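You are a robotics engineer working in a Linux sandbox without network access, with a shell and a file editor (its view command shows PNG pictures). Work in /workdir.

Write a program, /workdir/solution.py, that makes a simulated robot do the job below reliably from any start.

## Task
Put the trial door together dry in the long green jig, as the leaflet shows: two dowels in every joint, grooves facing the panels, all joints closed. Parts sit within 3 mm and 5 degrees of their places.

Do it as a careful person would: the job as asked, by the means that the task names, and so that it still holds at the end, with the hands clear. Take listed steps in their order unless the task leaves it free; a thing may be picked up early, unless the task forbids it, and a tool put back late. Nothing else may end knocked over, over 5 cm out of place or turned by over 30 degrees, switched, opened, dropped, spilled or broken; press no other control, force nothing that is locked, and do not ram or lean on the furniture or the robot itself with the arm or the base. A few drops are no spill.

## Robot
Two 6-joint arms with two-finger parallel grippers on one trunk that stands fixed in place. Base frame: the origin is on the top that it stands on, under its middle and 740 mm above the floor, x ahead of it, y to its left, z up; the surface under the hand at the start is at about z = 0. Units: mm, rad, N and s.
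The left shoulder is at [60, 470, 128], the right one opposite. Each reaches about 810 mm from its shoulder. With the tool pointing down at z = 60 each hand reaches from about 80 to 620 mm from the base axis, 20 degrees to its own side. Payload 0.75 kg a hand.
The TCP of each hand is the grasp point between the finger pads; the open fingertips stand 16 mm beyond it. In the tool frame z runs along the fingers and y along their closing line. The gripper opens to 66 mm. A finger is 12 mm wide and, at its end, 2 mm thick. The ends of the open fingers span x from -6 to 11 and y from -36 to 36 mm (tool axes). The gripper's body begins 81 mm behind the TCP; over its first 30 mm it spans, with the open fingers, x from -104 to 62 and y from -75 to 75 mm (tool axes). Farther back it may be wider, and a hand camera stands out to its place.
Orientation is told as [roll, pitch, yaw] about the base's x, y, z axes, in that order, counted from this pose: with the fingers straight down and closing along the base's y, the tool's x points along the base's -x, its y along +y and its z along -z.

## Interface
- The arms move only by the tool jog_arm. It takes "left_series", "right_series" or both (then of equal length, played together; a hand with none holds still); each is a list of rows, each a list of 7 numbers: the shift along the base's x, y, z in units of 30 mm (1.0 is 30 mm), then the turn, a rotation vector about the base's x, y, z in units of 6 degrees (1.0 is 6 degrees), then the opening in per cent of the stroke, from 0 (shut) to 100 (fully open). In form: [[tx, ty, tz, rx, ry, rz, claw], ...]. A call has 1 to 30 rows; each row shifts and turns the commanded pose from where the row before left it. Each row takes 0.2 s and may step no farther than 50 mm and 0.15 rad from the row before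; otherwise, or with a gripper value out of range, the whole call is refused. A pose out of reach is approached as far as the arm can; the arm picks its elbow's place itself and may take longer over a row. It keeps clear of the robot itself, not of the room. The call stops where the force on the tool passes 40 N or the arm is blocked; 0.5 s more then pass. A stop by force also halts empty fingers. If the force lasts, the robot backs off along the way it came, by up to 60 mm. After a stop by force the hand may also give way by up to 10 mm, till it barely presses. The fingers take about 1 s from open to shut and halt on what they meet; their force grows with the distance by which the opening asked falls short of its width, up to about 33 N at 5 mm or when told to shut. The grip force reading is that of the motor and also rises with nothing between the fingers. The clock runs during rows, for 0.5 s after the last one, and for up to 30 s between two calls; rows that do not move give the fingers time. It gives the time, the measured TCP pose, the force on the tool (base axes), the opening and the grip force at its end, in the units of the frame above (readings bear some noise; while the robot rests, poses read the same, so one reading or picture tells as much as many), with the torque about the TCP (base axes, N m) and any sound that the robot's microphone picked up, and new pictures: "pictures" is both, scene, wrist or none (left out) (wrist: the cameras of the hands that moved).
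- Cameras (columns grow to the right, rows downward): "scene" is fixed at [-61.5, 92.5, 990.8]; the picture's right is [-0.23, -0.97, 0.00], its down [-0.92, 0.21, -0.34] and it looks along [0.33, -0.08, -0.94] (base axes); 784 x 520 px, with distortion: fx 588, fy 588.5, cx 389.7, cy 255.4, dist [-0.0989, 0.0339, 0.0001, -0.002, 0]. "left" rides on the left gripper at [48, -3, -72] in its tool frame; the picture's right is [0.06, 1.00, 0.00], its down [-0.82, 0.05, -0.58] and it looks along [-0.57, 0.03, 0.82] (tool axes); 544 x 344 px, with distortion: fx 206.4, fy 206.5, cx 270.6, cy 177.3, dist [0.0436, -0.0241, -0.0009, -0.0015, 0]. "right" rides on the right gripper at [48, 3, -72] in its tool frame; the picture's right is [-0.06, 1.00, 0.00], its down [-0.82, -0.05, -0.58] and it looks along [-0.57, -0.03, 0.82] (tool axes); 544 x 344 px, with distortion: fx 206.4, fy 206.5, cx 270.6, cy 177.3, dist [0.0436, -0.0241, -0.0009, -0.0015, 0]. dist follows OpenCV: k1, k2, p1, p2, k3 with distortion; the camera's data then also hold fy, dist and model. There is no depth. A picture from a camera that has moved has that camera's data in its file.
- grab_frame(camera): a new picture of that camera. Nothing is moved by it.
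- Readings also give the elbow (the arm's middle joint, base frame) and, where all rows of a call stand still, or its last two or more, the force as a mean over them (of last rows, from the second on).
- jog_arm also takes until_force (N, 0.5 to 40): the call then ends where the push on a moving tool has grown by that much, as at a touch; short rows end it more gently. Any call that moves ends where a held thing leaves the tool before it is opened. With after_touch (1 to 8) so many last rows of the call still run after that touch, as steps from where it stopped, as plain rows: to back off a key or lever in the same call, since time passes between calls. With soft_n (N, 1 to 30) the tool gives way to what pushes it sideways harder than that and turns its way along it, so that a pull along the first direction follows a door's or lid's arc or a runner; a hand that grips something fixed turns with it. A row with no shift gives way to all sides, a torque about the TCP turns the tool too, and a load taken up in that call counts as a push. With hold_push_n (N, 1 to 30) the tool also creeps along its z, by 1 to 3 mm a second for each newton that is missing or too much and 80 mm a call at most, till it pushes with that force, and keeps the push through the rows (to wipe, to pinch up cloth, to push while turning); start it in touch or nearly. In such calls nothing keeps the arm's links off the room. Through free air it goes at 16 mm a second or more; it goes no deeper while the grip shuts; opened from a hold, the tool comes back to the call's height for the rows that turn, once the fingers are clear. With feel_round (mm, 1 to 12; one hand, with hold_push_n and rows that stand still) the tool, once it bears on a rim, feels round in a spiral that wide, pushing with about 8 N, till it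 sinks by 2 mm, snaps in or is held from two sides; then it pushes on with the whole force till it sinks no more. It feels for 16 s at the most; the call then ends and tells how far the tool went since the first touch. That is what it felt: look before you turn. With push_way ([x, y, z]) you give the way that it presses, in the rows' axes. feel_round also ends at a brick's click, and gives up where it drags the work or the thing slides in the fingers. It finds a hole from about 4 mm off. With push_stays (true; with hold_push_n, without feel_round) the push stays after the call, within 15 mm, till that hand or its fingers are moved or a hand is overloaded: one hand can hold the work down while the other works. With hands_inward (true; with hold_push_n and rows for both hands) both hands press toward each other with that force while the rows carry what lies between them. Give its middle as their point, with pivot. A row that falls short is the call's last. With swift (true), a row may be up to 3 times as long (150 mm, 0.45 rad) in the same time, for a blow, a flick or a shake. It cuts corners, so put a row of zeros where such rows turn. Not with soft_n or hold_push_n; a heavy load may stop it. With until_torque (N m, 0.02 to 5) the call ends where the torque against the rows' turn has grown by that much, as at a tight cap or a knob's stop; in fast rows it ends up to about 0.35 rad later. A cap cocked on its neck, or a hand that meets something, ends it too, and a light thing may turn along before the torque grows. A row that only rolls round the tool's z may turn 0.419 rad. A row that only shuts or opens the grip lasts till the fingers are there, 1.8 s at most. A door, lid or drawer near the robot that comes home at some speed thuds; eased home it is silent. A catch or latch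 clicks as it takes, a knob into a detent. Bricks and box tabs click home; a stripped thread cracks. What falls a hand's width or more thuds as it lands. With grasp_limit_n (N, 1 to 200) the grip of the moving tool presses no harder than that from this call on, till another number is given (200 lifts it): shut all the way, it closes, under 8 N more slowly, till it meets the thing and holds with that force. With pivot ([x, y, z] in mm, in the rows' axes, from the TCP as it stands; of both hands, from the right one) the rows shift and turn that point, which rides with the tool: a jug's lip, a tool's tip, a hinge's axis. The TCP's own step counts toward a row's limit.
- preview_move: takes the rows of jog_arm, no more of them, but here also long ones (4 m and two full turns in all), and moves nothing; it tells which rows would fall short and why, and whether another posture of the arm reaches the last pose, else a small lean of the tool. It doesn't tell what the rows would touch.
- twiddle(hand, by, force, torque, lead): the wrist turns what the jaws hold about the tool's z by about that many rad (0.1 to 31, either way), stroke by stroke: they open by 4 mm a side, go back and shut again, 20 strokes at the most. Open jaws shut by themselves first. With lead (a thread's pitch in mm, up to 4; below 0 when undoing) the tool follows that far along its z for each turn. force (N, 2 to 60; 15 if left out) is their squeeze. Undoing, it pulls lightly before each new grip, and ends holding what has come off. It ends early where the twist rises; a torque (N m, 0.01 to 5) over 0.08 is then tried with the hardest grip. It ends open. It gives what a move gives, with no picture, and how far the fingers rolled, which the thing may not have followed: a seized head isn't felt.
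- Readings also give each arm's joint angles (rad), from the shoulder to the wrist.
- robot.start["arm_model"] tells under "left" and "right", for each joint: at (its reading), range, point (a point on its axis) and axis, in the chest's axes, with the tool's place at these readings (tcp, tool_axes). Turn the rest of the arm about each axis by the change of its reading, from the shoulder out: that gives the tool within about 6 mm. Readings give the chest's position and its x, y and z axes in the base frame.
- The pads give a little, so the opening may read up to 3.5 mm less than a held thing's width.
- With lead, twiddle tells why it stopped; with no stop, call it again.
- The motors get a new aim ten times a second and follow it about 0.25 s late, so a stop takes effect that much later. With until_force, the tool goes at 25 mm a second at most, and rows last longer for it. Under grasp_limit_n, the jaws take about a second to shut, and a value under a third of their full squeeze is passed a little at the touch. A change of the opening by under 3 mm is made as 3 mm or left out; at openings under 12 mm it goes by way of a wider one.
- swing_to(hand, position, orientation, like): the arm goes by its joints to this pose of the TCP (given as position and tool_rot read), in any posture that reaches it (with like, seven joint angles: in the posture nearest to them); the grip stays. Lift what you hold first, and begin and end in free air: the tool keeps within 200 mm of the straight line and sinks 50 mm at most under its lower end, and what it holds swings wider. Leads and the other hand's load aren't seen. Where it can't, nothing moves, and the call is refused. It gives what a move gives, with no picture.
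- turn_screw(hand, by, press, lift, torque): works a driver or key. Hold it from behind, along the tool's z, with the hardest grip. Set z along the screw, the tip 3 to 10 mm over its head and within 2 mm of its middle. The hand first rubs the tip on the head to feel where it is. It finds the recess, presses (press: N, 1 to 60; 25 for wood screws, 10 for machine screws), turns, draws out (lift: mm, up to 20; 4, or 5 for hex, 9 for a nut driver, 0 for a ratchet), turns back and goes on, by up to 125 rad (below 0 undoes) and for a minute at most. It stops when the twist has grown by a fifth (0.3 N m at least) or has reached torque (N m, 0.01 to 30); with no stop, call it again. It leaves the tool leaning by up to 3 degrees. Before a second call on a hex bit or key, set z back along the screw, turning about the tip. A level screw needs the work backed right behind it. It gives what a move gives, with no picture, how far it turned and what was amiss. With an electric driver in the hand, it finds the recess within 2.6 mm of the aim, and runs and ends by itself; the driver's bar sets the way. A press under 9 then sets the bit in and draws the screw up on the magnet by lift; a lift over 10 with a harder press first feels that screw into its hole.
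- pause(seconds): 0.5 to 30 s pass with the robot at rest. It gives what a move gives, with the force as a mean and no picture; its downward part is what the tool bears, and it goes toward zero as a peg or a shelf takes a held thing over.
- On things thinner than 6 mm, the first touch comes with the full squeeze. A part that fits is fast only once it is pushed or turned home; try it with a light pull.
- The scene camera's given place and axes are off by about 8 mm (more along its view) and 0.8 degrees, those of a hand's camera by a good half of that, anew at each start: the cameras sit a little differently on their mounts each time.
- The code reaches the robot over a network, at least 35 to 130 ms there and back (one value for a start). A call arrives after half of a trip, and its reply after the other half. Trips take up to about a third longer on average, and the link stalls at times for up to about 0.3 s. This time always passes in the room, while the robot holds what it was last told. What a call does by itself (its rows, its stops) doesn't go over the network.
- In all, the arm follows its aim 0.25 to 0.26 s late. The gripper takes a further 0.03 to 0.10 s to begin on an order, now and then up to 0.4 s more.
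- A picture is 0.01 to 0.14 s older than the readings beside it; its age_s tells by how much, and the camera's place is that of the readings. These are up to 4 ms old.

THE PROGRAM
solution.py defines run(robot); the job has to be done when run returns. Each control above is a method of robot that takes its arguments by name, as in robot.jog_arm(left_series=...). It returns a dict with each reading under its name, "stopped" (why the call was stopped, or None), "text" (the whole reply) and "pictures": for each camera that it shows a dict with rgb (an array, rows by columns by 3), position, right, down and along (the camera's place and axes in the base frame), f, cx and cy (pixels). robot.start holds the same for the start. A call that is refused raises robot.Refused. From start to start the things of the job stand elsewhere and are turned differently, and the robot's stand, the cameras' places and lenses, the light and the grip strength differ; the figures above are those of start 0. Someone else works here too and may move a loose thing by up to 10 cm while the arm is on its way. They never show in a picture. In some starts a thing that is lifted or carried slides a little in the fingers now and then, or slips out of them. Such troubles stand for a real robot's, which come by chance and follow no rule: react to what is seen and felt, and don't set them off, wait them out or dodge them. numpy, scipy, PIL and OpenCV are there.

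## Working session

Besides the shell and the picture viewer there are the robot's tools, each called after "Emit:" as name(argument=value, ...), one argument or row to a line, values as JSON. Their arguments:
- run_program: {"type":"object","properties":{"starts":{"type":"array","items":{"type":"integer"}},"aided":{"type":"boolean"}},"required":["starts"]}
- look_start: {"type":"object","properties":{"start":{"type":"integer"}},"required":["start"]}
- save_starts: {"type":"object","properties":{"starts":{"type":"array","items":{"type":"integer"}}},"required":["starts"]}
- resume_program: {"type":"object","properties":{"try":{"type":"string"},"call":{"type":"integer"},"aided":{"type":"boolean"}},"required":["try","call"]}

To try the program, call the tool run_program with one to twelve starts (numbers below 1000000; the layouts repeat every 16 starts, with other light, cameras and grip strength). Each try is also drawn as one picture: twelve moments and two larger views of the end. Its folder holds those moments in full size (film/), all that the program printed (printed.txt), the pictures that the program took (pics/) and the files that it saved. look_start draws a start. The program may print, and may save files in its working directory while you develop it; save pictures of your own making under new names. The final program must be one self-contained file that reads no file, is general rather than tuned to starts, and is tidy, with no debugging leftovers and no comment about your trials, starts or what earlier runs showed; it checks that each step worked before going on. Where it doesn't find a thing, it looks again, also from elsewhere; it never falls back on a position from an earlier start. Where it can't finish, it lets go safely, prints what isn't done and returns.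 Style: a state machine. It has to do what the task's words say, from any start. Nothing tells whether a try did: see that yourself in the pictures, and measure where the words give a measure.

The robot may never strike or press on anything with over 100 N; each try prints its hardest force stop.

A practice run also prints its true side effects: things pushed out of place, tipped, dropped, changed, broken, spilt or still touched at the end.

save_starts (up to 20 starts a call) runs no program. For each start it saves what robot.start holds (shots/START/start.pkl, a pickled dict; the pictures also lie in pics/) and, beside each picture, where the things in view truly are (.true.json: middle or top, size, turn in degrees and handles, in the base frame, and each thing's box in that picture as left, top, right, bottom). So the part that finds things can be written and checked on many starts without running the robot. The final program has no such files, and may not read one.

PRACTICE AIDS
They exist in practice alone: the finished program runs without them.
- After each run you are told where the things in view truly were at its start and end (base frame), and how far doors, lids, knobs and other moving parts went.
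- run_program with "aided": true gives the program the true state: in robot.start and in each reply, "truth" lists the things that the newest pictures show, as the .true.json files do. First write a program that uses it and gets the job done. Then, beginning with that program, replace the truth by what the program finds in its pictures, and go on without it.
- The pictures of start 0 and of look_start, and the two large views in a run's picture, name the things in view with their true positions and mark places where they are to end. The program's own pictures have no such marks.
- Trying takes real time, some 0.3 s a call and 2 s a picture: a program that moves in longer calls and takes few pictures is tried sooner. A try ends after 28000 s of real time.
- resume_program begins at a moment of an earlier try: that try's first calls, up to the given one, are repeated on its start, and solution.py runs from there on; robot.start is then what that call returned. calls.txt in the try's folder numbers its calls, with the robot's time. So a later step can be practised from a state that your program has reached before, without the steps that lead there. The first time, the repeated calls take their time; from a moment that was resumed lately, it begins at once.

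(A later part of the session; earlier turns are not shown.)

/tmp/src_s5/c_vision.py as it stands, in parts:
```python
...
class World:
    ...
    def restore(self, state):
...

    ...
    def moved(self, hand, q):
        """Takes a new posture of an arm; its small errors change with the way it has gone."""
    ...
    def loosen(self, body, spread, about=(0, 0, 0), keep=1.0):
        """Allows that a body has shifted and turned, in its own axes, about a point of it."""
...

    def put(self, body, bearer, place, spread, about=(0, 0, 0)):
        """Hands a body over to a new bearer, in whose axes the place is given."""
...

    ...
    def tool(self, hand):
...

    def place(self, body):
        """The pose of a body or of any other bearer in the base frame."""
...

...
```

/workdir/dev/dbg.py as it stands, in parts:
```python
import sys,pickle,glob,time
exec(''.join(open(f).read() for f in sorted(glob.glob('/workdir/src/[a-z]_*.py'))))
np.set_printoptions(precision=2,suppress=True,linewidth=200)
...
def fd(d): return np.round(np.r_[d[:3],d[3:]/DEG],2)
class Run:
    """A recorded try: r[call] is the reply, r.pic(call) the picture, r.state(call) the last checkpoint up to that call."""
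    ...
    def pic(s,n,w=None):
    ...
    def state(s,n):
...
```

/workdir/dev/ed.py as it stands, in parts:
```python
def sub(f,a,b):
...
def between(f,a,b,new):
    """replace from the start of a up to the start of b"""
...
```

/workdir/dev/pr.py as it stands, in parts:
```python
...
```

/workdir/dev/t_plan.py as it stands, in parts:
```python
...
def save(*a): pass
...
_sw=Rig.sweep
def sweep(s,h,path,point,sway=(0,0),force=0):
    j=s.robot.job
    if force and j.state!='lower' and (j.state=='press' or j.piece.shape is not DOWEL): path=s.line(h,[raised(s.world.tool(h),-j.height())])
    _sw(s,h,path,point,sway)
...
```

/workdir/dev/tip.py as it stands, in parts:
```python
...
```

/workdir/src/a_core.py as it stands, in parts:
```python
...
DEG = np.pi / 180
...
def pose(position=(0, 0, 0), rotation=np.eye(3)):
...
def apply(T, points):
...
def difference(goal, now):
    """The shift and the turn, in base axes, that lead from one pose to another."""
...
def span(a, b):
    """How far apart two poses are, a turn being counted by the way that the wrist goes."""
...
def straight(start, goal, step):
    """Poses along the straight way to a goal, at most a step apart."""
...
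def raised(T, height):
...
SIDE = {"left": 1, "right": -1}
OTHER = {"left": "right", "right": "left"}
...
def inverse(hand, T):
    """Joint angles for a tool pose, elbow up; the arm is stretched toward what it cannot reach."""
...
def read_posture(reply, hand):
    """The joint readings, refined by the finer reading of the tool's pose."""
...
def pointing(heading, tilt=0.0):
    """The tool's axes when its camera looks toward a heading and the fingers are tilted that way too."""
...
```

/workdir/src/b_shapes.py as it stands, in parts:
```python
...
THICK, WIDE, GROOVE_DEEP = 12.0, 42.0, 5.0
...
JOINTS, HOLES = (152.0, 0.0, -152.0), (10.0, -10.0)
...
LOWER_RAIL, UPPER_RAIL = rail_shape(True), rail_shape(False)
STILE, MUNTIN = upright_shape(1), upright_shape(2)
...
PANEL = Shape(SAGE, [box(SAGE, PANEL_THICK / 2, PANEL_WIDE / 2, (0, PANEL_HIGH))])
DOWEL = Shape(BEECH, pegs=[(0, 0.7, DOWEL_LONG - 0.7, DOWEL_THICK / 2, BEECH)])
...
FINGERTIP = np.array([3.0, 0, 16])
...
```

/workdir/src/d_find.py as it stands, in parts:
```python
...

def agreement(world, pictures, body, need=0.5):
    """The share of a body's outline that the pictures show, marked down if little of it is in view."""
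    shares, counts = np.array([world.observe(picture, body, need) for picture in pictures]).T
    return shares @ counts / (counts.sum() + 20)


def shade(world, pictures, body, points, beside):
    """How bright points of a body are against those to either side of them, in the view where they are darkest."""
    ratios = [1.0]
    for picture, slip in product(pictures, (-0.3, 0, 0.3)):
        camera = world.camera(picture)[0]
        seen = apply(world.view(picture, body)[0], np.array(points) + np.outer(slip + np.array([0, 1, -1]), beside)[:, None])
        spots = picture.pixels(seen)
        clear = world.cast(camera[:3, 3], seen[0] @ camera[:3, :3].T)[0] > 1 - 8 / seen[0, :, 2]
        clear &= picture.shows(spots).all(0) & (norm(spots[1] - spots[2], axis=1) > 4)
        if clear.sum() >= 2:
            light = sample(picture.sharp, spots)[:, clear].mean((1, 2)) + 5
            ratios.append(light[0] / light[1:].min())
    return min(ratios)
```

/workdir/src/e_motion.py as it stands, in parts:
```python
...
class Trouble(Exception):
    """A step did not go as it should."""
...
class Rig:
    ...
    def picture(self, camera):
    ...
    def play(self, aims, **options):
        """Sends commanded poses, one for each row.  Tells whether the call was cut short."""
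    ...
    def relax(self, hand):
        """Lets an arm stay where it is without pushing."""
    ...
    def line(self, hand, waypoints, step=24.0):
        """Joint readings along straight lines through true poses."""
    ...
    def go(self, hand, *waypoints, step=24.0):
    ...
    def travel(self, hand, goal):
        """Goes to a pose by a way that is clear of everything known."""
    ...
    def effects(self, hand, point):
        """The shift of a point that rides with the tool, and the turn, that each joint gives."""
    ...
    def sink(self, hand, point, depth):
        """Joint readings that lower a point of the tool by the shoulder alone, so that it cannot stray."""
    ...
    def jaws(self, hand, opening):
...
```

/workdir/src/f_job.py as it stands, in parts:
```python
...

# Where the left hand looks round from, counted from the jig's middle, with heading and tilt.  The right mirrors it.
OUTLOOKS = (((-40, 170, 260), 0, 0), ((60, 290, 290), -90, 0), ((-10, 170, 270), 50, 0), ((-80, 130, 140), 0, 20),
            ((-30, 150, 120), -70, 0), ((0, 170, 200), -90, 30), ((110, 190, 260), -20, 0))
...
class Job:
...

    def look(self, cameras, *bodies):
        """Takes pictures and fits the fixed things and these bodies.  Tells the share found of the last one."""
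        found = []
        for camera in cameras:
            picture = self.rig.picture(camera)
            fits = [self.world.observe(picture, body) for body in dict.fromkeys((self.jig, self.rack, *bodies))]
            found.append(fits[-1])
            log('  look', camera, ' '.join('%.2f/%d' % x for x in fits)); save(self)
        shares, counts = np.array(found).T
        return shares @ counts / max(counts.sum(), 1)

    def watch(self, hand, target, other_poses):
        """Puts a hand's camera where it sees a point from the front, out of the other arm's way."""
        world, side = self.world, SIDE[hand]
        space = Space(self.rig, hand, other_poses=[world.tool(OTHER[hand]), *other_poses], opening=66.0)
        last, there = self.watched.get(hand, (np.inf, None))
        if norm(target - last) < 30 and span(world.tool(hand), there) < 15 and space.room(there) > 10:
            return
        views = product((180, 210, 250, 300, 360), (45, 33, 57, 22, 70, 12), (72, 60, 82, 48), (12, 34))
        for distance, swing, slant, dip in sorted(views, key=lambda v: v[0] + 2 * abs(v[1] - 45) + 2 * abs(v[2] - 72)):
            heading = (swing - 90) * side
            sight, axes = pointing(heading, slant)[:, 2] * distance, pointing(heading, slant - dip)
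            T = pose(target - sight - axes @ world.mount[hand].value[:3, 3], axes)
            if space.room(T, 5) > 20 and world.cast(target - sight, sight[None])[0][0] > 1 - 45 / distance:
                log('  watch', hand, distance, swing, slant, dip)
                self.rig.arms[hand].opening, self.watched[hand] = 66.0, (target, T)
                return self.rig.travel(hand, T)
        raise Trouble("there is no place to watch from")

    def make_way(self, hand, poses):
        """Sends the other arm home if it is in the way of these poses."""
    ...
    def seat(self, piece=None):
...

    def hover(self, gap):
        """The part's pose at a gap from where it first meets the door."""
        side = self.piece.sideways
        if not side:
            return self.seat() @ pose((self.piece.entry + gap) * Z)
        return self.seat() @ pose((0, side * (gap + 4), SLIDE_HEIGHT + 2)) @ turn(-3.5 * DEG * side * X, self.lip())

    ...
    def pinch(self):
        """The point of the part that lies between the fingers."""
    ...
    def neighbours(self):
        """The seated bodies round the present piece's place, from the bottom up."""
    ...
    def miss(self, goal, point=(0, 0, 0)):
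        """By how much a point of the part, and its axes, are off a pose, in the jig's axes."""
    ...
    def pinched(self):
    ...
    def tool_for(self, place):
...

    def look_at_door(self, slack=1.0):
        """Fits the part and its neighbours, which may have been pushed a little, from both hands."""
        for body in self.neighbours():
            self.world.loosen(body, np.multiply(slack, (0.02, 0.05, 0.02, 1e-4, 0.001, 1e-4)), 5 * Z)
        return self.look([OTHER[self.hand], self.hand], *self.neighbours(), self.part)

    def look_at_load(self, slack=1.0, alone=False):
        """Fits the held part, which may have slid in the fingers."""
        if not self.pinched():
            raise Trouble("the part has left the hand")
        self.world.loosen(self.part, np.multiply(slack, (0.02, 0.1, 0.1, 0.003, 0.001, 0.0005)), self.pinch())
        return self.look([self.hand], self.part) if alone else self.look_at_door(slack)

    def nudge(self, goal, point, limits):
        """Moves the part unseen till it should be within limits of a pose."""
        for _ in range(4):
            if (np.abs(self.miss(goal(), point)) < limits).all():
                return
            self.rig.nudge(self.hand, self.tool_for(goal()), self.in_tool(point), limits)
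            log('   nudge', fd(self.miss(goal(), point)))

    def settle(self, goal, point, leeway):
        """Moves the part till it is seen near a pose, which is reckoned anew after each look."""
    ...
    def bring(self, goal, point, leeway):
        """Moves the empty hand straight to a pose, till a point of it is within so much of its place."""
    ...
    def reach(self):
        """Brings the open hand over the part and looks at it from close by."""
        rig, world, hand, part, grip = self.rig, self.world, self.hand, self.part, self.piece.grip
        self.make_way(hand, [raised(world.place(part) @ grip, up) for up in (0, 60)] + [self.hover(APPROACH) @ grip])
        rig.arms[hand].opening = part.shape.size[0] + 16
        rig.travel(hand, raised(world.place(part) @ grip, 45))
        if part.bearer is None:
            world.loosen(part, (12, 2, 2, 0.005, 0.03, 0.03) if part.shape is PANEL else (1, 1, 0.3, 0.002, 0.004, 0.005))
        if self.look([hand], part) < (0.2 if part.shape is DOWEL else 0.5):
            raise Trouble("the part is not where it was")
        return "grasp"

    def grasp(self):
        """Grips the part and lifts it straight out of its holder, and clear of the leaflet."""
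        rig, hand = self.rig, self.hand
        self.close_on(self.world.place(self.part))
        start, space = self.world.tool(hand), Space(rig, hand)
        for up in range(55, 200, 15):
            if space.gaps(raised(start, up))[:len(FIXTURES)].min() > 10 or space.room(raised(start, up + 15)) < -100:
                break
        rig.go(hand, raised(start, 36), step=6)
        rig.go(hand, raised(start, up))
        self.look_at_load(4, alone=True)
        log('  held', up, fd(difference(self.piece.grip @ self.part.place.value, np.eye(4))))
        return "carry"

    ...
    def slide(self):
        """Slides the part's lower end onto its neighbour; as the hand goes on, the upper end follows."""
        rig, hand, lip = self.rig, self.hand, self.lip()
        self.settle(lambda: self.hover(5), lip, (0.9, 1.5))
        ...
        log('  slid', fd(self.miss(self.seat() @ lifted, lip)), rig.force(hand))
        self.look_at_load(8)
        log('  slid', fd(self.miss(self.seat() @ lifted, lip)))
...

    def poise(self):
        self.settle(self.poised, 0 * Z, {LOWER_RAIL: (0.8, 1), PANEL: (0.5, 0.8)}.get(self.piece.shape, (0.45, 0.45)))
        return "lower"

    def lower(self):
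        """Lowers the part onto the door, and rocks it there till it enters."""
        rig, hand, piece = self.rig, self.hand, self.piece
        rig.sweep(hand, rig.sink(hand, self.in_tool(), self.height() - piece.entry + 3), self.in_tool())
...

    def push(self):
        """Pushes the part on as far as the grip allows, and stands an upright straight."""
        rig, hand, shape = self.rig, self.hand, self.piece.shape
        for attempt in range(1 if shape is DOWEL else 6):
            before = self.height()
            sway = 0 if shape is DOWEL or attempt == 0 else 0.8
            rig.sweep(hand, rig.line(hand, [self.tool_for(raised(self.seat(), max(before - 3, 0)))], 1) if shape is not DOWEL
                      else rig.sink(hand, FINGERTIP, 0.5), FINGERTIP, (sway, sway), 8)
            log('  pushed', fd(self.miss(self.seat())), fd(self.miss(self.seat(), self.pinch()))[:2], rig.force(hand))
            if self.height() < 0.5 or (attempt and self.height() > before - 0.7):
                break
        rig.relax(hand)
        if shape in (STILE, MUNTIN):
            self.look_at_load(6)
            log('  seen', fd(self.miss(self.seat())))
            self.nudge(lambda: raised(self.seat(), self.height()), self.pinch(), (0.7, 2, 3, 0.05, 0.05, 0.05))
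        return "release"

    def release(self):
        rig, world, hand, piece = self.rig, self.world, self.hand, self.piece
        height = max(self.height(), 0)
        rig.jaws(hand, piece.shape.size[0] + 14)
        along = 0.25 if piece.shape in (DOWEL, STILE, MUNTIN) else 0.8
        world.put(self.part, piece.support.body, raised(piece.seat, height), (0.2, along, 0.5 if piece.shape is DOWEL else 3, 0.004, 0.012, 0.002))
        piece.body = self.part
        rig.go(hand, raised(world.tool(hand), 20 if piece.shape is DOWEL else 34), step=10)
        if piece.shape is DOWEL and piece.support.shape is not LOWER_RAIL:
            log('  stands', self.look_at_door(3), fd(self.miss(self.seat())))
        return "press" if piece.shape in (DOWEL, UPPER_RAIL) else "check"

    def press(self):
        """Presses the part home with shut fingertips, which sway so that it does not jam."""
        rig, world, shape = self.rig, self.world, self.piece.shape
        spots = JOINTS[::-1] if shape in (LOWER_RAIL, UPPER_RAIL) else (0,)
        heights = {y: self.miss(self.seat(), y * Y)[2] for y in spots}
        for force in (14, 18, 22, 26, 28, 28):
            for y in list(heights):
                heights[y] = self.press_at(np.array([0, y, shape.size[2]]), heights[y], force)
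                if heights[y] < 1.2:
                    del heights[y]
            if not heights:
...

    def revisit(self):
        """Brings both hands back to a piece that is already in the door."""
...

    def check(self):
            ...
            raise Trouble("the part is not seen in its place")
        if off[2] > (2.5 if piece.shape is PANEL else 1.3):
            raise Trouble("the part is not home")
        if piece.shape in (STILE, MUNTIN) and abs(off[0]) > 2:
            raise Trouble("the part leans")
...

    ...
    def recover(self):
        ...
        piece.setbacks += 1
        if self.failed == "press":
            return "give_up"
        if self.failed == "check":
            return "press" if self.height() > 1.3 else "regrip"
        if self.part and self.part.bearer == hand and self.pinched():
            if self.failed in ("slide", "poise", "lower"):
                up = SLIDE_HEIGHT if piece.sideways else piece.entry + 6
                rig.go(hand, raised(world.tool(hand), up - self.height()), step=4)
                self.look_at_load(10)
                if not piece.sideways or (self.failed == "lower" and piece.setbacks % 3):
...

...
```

```bash
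cd /workdir
cat > /tmp/e.py <<'E'
exec(open('/workdir/dev/ed.py').read())
F='f_job.py'; M='e_motion.py'
sub('d_find.py','''def shade(''','''def track(world, pictures, body, spread, about):
    """Fits a body that has likely moved by a spread about a point of it, but may have moved much farther."""
    before, best = world.state(), (-1.0, 0.0, None)
    for scale, order in ((1, 1), (5, 1), (5, -1), (25, 1), (25, -1)):
        world.loosen(body, np.multiply(spread, scale), about)
        share = agreement(world, pictures[::order], body, floor=1)
        if share - 0.025 * np.log(scale) > best[0]:
            best = share - 0.025 * np.log(scale), share, world.state()
            if scale > 1: log('    wider', scale, round(share, 2))
        world.restore(before)
    world.restore(best[2])
    return best[1]


def shade(''')
sub('d_find.py','need=0.5):\n    """The share of a body','need=0.5, floor=20):\n    """The share of a body')
sub('d_find.py','(counts.sum() + 20)','(counts.sum() + floor)')
between(F,'    def look(','    def watch(','''    def look(self, cameras, spread, about, others=()):
        """Takes pictures and fits the things in them, the part last.  Tells the share of its outline that is found."""
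        world, pictures = self.world, [self.rig.picture(camera) for camera in cameras]
        shares = [agreement(world, pictures, body) for body in (self.jig, self.rack)]
        for body in others:
            shares.append(track(world, pictures, body, SEATED_PLAY[body.shape], 0 * Z))
        shares.append(track(world, pictures, self.part, spread, about))
        log('  look', np.round(shares, 2)); save(self)
        return shares[-1]

''')
between(F,'    def look_at_door(','    def nudge(','''    def look_at_door(self, slack=1.0):
        """Fits the seated part and its neighbours, which may have been pushed a little, from both hands."""
        spread = np.multiply(slack, SEATED_PLAY[self.piece.shape])
        return self.look([OTHER[self.hand], self.hand], spread, 0 * Z, self.neighbours())

    def look_at_load(self, slack=1.0, alone=False):
        """Fits the held part, which may have slid in the fingers."""
        if not self.pinched():
            raise Trouble("the part has left the hand")
        cameras, others = ([self.hand], []) if alone else ([OTHER[self.hand], self.hand], self.neighbours())
        return self.look(cameras, np.multiply(slack, HELD_PLAY), self.pinch(), others)

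''')
sub(F,'''
# Where the left hand''','''
# How far a part is likely to shift and turn, in its own axes, from one look to the next.
HELD_PLAY = (0.01, 0.12, 0.2, 0.003, 0.0005, 0.0003)
SEATED_PLAY = {LOWER_RAIL: (0.01, 0.06, 0.02, 1e-4, 3e-4, 2e-5), DOWEL: (0.005, 0.005, 0.01, 1e-4, 1e-4, 0),
               STILE: (0.01, 0.01, 0.04, 0.001, 0.003, 3e-4), MUNTIN: (0.01, 0.01, 0.04, 0.001, 0.003, 3e-4),
               PANEL: (0.02, 0.1, 0.1, 0.001, 0.003, 2e-4), UPPER_RAIL: (0.3, 0.1, 0.2, 0.001, 0.002, 0.001)}

# Where the left hand''')
between(F,'''        if part.bearer is None:
            world.loosen''','''            raise Trouble("the part is not where''','''        play = {DOWEL: SEATED_PLAY[DOWEL], PANEL: (0.5, 0.3, 0.3, 0.001, 0.004, 0.004)}
        share = self.look([hand], play.get(part.shape, (0.3, 0.3, 0.05, 3e-4, 0.001, 0.002)), 0 * Z)
        if share < (0.2 if part.shape is DOWEL else 0.55):
''')
s=open('/workdir/src/'+F).read()
for a,b in (('look_at_load(4','look_at_load(2'),('look_at_load(8','look_at_load(3'),('look_at_load(6','look_at_load(2'),('look_at_load(10','look_at_load(3'),('look_at_door(3)','look_at_door()')): s=s.replace(a,b)
open('/workdir/src/'+F,'w').write(s)
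between(F,'    def poise(','    def lower(','''    def poise(self):
        """Aims the part at its seat; a part that has been slid on is guided by its neighbour."""
        across, along = {LOWER_RAIL: (0.8, 1), PANEL: (0.5, 1.2), DOWEL: (0.45, 0.45)}.get(self.piece.shape, (0.6, 0.6))
        self.settle(self.poised, 0 * Z, (1.3 if self.piece.sideways else across, along))
        return "lower"

''')
between(F,'    def push(','    def revisit(','''    def push(self):
        """Pushes the part on as far as the grip allows, and stands an upright straight."""
        rig, hand, shape = self.rig, self.hand, self.piece.shape
        if shape is DOWEL:
            rig.sweep(hand, rig.sink(hand, FINGERTIP, 0.5), FINGERTIP, force=8)
        for _ in range(4 * (shape is not DOWEL)):
            before = self.height()
            if before < 1.5:
                break
            path = rig.line(hand, [self.tool_for(raised(self.seat(), max(before - 4, 0)))], step=1)
            rig.sweep(hand, path, FINGERTIP, (0, 1 if shape is PANEL else 2), 4 if shape is PANEL else 7)
            log('  pushed', fd(self.miss(self.seat())), fd(self.miss(self.seat(), self.pinch()))[:2], rig.force(hand))
            if self.height() > before - 1:
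                break
        rig.relax(hand)
        if shape in (STILE, MUNTIN):
            self.look_at_load(2)
            log('  seen', fd(self.miss(self.seat())))
            self.nudge(lambda: raised(self.seat(), self.height()), self.pinch(), (0.7, 1, 3, 0.05, 0.05, 0.05))
        return "release"

    def release(self):
        rig, world, hand, piece = self.rig, self.world, self.hand, self.piece
        height = max(self.height(), 0)
        rig.jaws(hand, piece.shape.size[0] + 14)
        spread = {DOWEL: (0.15, 0.15, 0.5, 0.01, 0.01, 1e-4), LOWER_RAIL: (0.15, 0.8, 0.5 + height, 0.002 + height / 200, 0.003, 0.001),
                  PANEL: (0.3, 1.5, 3, 0.01, 0.012, 0.004)}.get(piece.shape, (0.2, 0.25, 3, 0.008, 0.012, 0.005))
        world.put(self.part, piece.support.body, raised(piece.seat, height), spread)
        piece.body = self.part
        rig.go(hand, raised(world.tool(hand), 20 if piece.shape is DOWEL else 34), step=10)
        if piece.shape is DOWEL and piece.support.shape is not LOWER_RAIL:
            log('  stands', self.look_at_door(), fd(self.miss(self.seat())))
        return "press" if piece.shape in (DOWEL, UPPER_RAIL) else "check"

    def press(self):
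        """Presses the part home with the fingertips."""
        shape = self.piece.shape
        spots = [(y, 0) for y in ((0,) if shape is not UPPER_RAIL else JOINTS)]
        if shape is UPPER_RAIL:
            spots = [(JOINTS[2], 6), (JOINTS[0], 3)] + spots[::-1]
        for y, height in spots:
            top = np.array([0, y, shape.size[2]])
            self.bear_on(top, self.touch(top), height)
        return "check"

    def touch(self, spot):
        """Sets the fingertips on a point of the part, as steeply as they can reach it.  Tells their point of touch."""
        rig, world, shape = self.rig, self.world, self.piece.shape
        top = apply(raised(self.seat(), self.height()) if shape is DOWEL else world.place(self.part), spot)
        for tilt, hand in product(range(0, 60, 3), (self.hand, OTHER[self.hand])[:1 + bool(spot[1])]):
            tip = FINGERTIP + X * min(tilt / 2, 3.5 if shape is DOWEL else 5)
            goal = pose(top + 4 * Z, pointing(-90 * SIDE[hand], tilt)) @ pose(-tip)
            if inverse(hand, goal)[2] > 50 * DEG:
                break
        self.hand = hand
        if span(world.tool(hand), goal) > 45:
            self.make_way(hand, [goal, raised(goal, 40)])
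            rig.travel(hand, raised(goal, 15))
        rig.jaws(hand, 7.0 if shape.size[0] == THICK else 0.0)
        way = rig.effects(hand, tip)[:3, 1]
        self.bring(pose(4 * (way / way[2] - Z)) @ goal, tip, (0.6, 0.8 if shape is DOWEL else 1.5, 1.5))
        rig.sweep(hand, rig.sink(hand, tip, (apply(world.tool(hand), tip) - top)[2]), tip)
        return tip

    def bear_on(self, spot, tip, wanted):
        """Presses harder and harder till a point of the part is down to a height, or sinks no more near its seat.

        The fingertips sway so that the dowels do not jam, and steer so that the door stays plumb.
        """
        rig, world, hand, shape = self.rig, self.world, self.hand, self.piece.shape
        seen = apply(self.seat() if shape is DOWEL else world.place(self.part), spot)
        plumb = apply(self.plumb(), spot)
        aim = np.append((apply(world.tool(hand), tip) + plumb - seen)[:2], apply(self.seat(), spot)[2])
        off, drift, home = apply(world.tool(hand), tip) - aim, np.zeros(2), False
        for force in (10, 14, 18, 21, 24, *[26 + min(self.piece.setbacks, 3)] * 7):
            before, stray = off[2], off[:2] - np.clip(off[:2], -0.4, 0.4)
            path = [rig.steer(hand, tip, np.append(-np.clip(stray, -2, 2) - drift * force, -0.5))]
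            rig.sweep(hand, path, tip, (0.8, 1.1) if shape is DOWEL else (0, 1.6), force)
            off = apply(world.tool(hand), tip) - aim
            drift = np.clip(drift + 0.5 * (off[:2] - np.clip(off[:2], -0.7, 0.7)) / force, -0.2, 0.2)
            log('  press', hand, round(tip[0], 1), spot[1], force, off, rig.force(hand))
            home = off[2] < wanted + 0.8 or (before - 0.35 < off[2] < 3 and force > 15)
            if home:
                break
        if off[2] > -3.5:
            rig.sweep(hand, [rig.steer(hand, tip, np.append(-np.clip(off[:2], -2, 2) - drift * 5, 0))], tip, force=5)
            self.part.place.value = raised(self.part.place.value, max(off[2] - 0.5, 0) * (not home or wanted > 0) - self.height())
        rig.relax(hand)
        log('  left at', apply(world.tool(hand), tip) - aim)
        rig.sweep(hand, rig.sink(hand, tip, -8), tip)
        rig.go(hand, raised(world.tool(hand), 12 + max(before - off[2], 0) * (off[2] < -3.5)), step=8)
        if off[2] < -3.5:
            raise Trouble("the fingers found nothing to press on")
        if not home:
            raise Trouble("the part does not go home")

''')
sub(F,'''    def hover(''','''    def plumb(self, piece=None):
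        """A piece's seat if the door stood exactly upright on its bottom rail."""
        piece = piece or self.piece
        return self.plumb(piece.support) @ piece.seat if piece.support.shape in (STILE, MUNTIN) else self.seat(piece)

    def hover(''')
sub(M,'''    def sweep(''','''    def steer(self, hand, point, shift):
        """Joint readings that shift a point of the tool a little by the shoulder and the wrist, which rub least."""
        joints = np.eye(6)[:, [1, 3, 4, 5]]
        return self.world.q[hand] + joints @ np.linalg.solve(self.effects(hand, point)[[0, 1, 2, 5]] @ joints, [*shift, 0])

    def sweep(''')
sub(F,'''        if off[2] > (2.5 if piece.shape is PANEL else 1.3):''','''        if off[2] + abs(off[3]) * piece.shape.size[1] / 2 > (2.5 if piece.shape is PANEL else 1.8):''')
sub(F,'abs(off[0]) > 2:','abs(off[0]) > 3:')
sub(F,'''        if self.failed == "press":
            return "give_up"
        if self.failed == "check":
            return "press" if self.height() > 1.3 else "regrip"''','''        if self.failed == "press":
            rig.go(hand, raised(world.tool(hand), 10), step=5)
            self.look_at_door()
            return "press" if piece.setbacks < 3 else "give_up"
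        if self.failed == "check":
            return "press" if "home" in str(self.trouble) and piece.shape is not LOWER_RAIL else "regrip"''')
s=open('/workdir/dev/t_plan.py').read()
s=s.replace("path=s.line(h,[raised(s.world.tool(h),-j.height())])","path=s.line(h,[raised(s.world.tool(h),-j.height() if j.state!='press' else apply(j.seat(),j.piece.shape.size[2]*Z)[2]-apply(s.world.tool(h),point)[2])])")
open('/workdir/dev/t_plan.py','w').write(s)
E
python3 /tmp/e.py; dev/tp 320 50 right | tail -3
cat > /tmp/t.py <<'E'
exec(open('/workdir/dev/dbg.py').read())
def log(*a): print(*a)
r=Run('028_start5'); j=r.state(407); w=j.world; w.moved('left',read_posture(r[408],'left'));w.moved('right',read_posture(r[408],'right'))
pp=[r.pic(n,w) for n in (408,409)]; t=time.time()
print([agreement(w,pp,b) for b in (j.jig,j.rack)],[track(w,pp,b,SEATED_PLAY[b.shape],0*Z) for b in j.neighbours()])
print(track(w,pp,j.part,np.multiply(2,HELD_PLAY),j.pinch()), fd(difference(j.piece.grip@j.part.place.value,np.eye(4))),time.time()-t)
E
python3 /tmp/t.py
```

```text
muntin                       t= 530 cpu= 14 grip left 20 0 0 14.2 52; watch right 180 45 72 34
TROUBLE carry left panel there is no free way {'grip right': '12 40 45 3.9 39', 'watch left': '180 45 72 12'}
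Trouble: there is no free way
[np.float64(0.7688442211055276), np.float64(0.7191011235955056)] [np.float64(0.7803030303030303), np.float64(0.8787878787878788), np.float64(0.0), np.float64(0.7375)]
    wider 5 0.53
    wider 5 0.89
    wider 25 0.96
0.9646302250803859 [  1.93  13.66 -16.58   4.2   -0.56  -0.3 ] 2.092777729034424
```

```bash
cd /workdir && wc -l src/*.py && ls dev
```

```text
  157 src/a_core.py
  161 src/b_shapes.py
  374 src/c_vision.py
  113 src/d_find.py
  251 src/e_motion.py
  606 src/f_job.py
 1662 total
dbg.py
dow.py
dumpstock.py
e1.py
e2.py
e3.py
e4.py
ed.py
f1.py
f2.py
go.py
jt.py
kin0.py
lead.py
lg
lib0.py
lq
lr
mk.py
mkstock.py
model0.py
mont.py
ov.py
par
plot.py
pr.py
rec.py
sh.py
sid.py
t_find.py
t_plan.py
t_stock.py
t_survey.py
tip.py
tp
util.py
vis0.py
x0.py
x1.py
x2.py
x2lib.py
x3.py
x4.py
z.py
```

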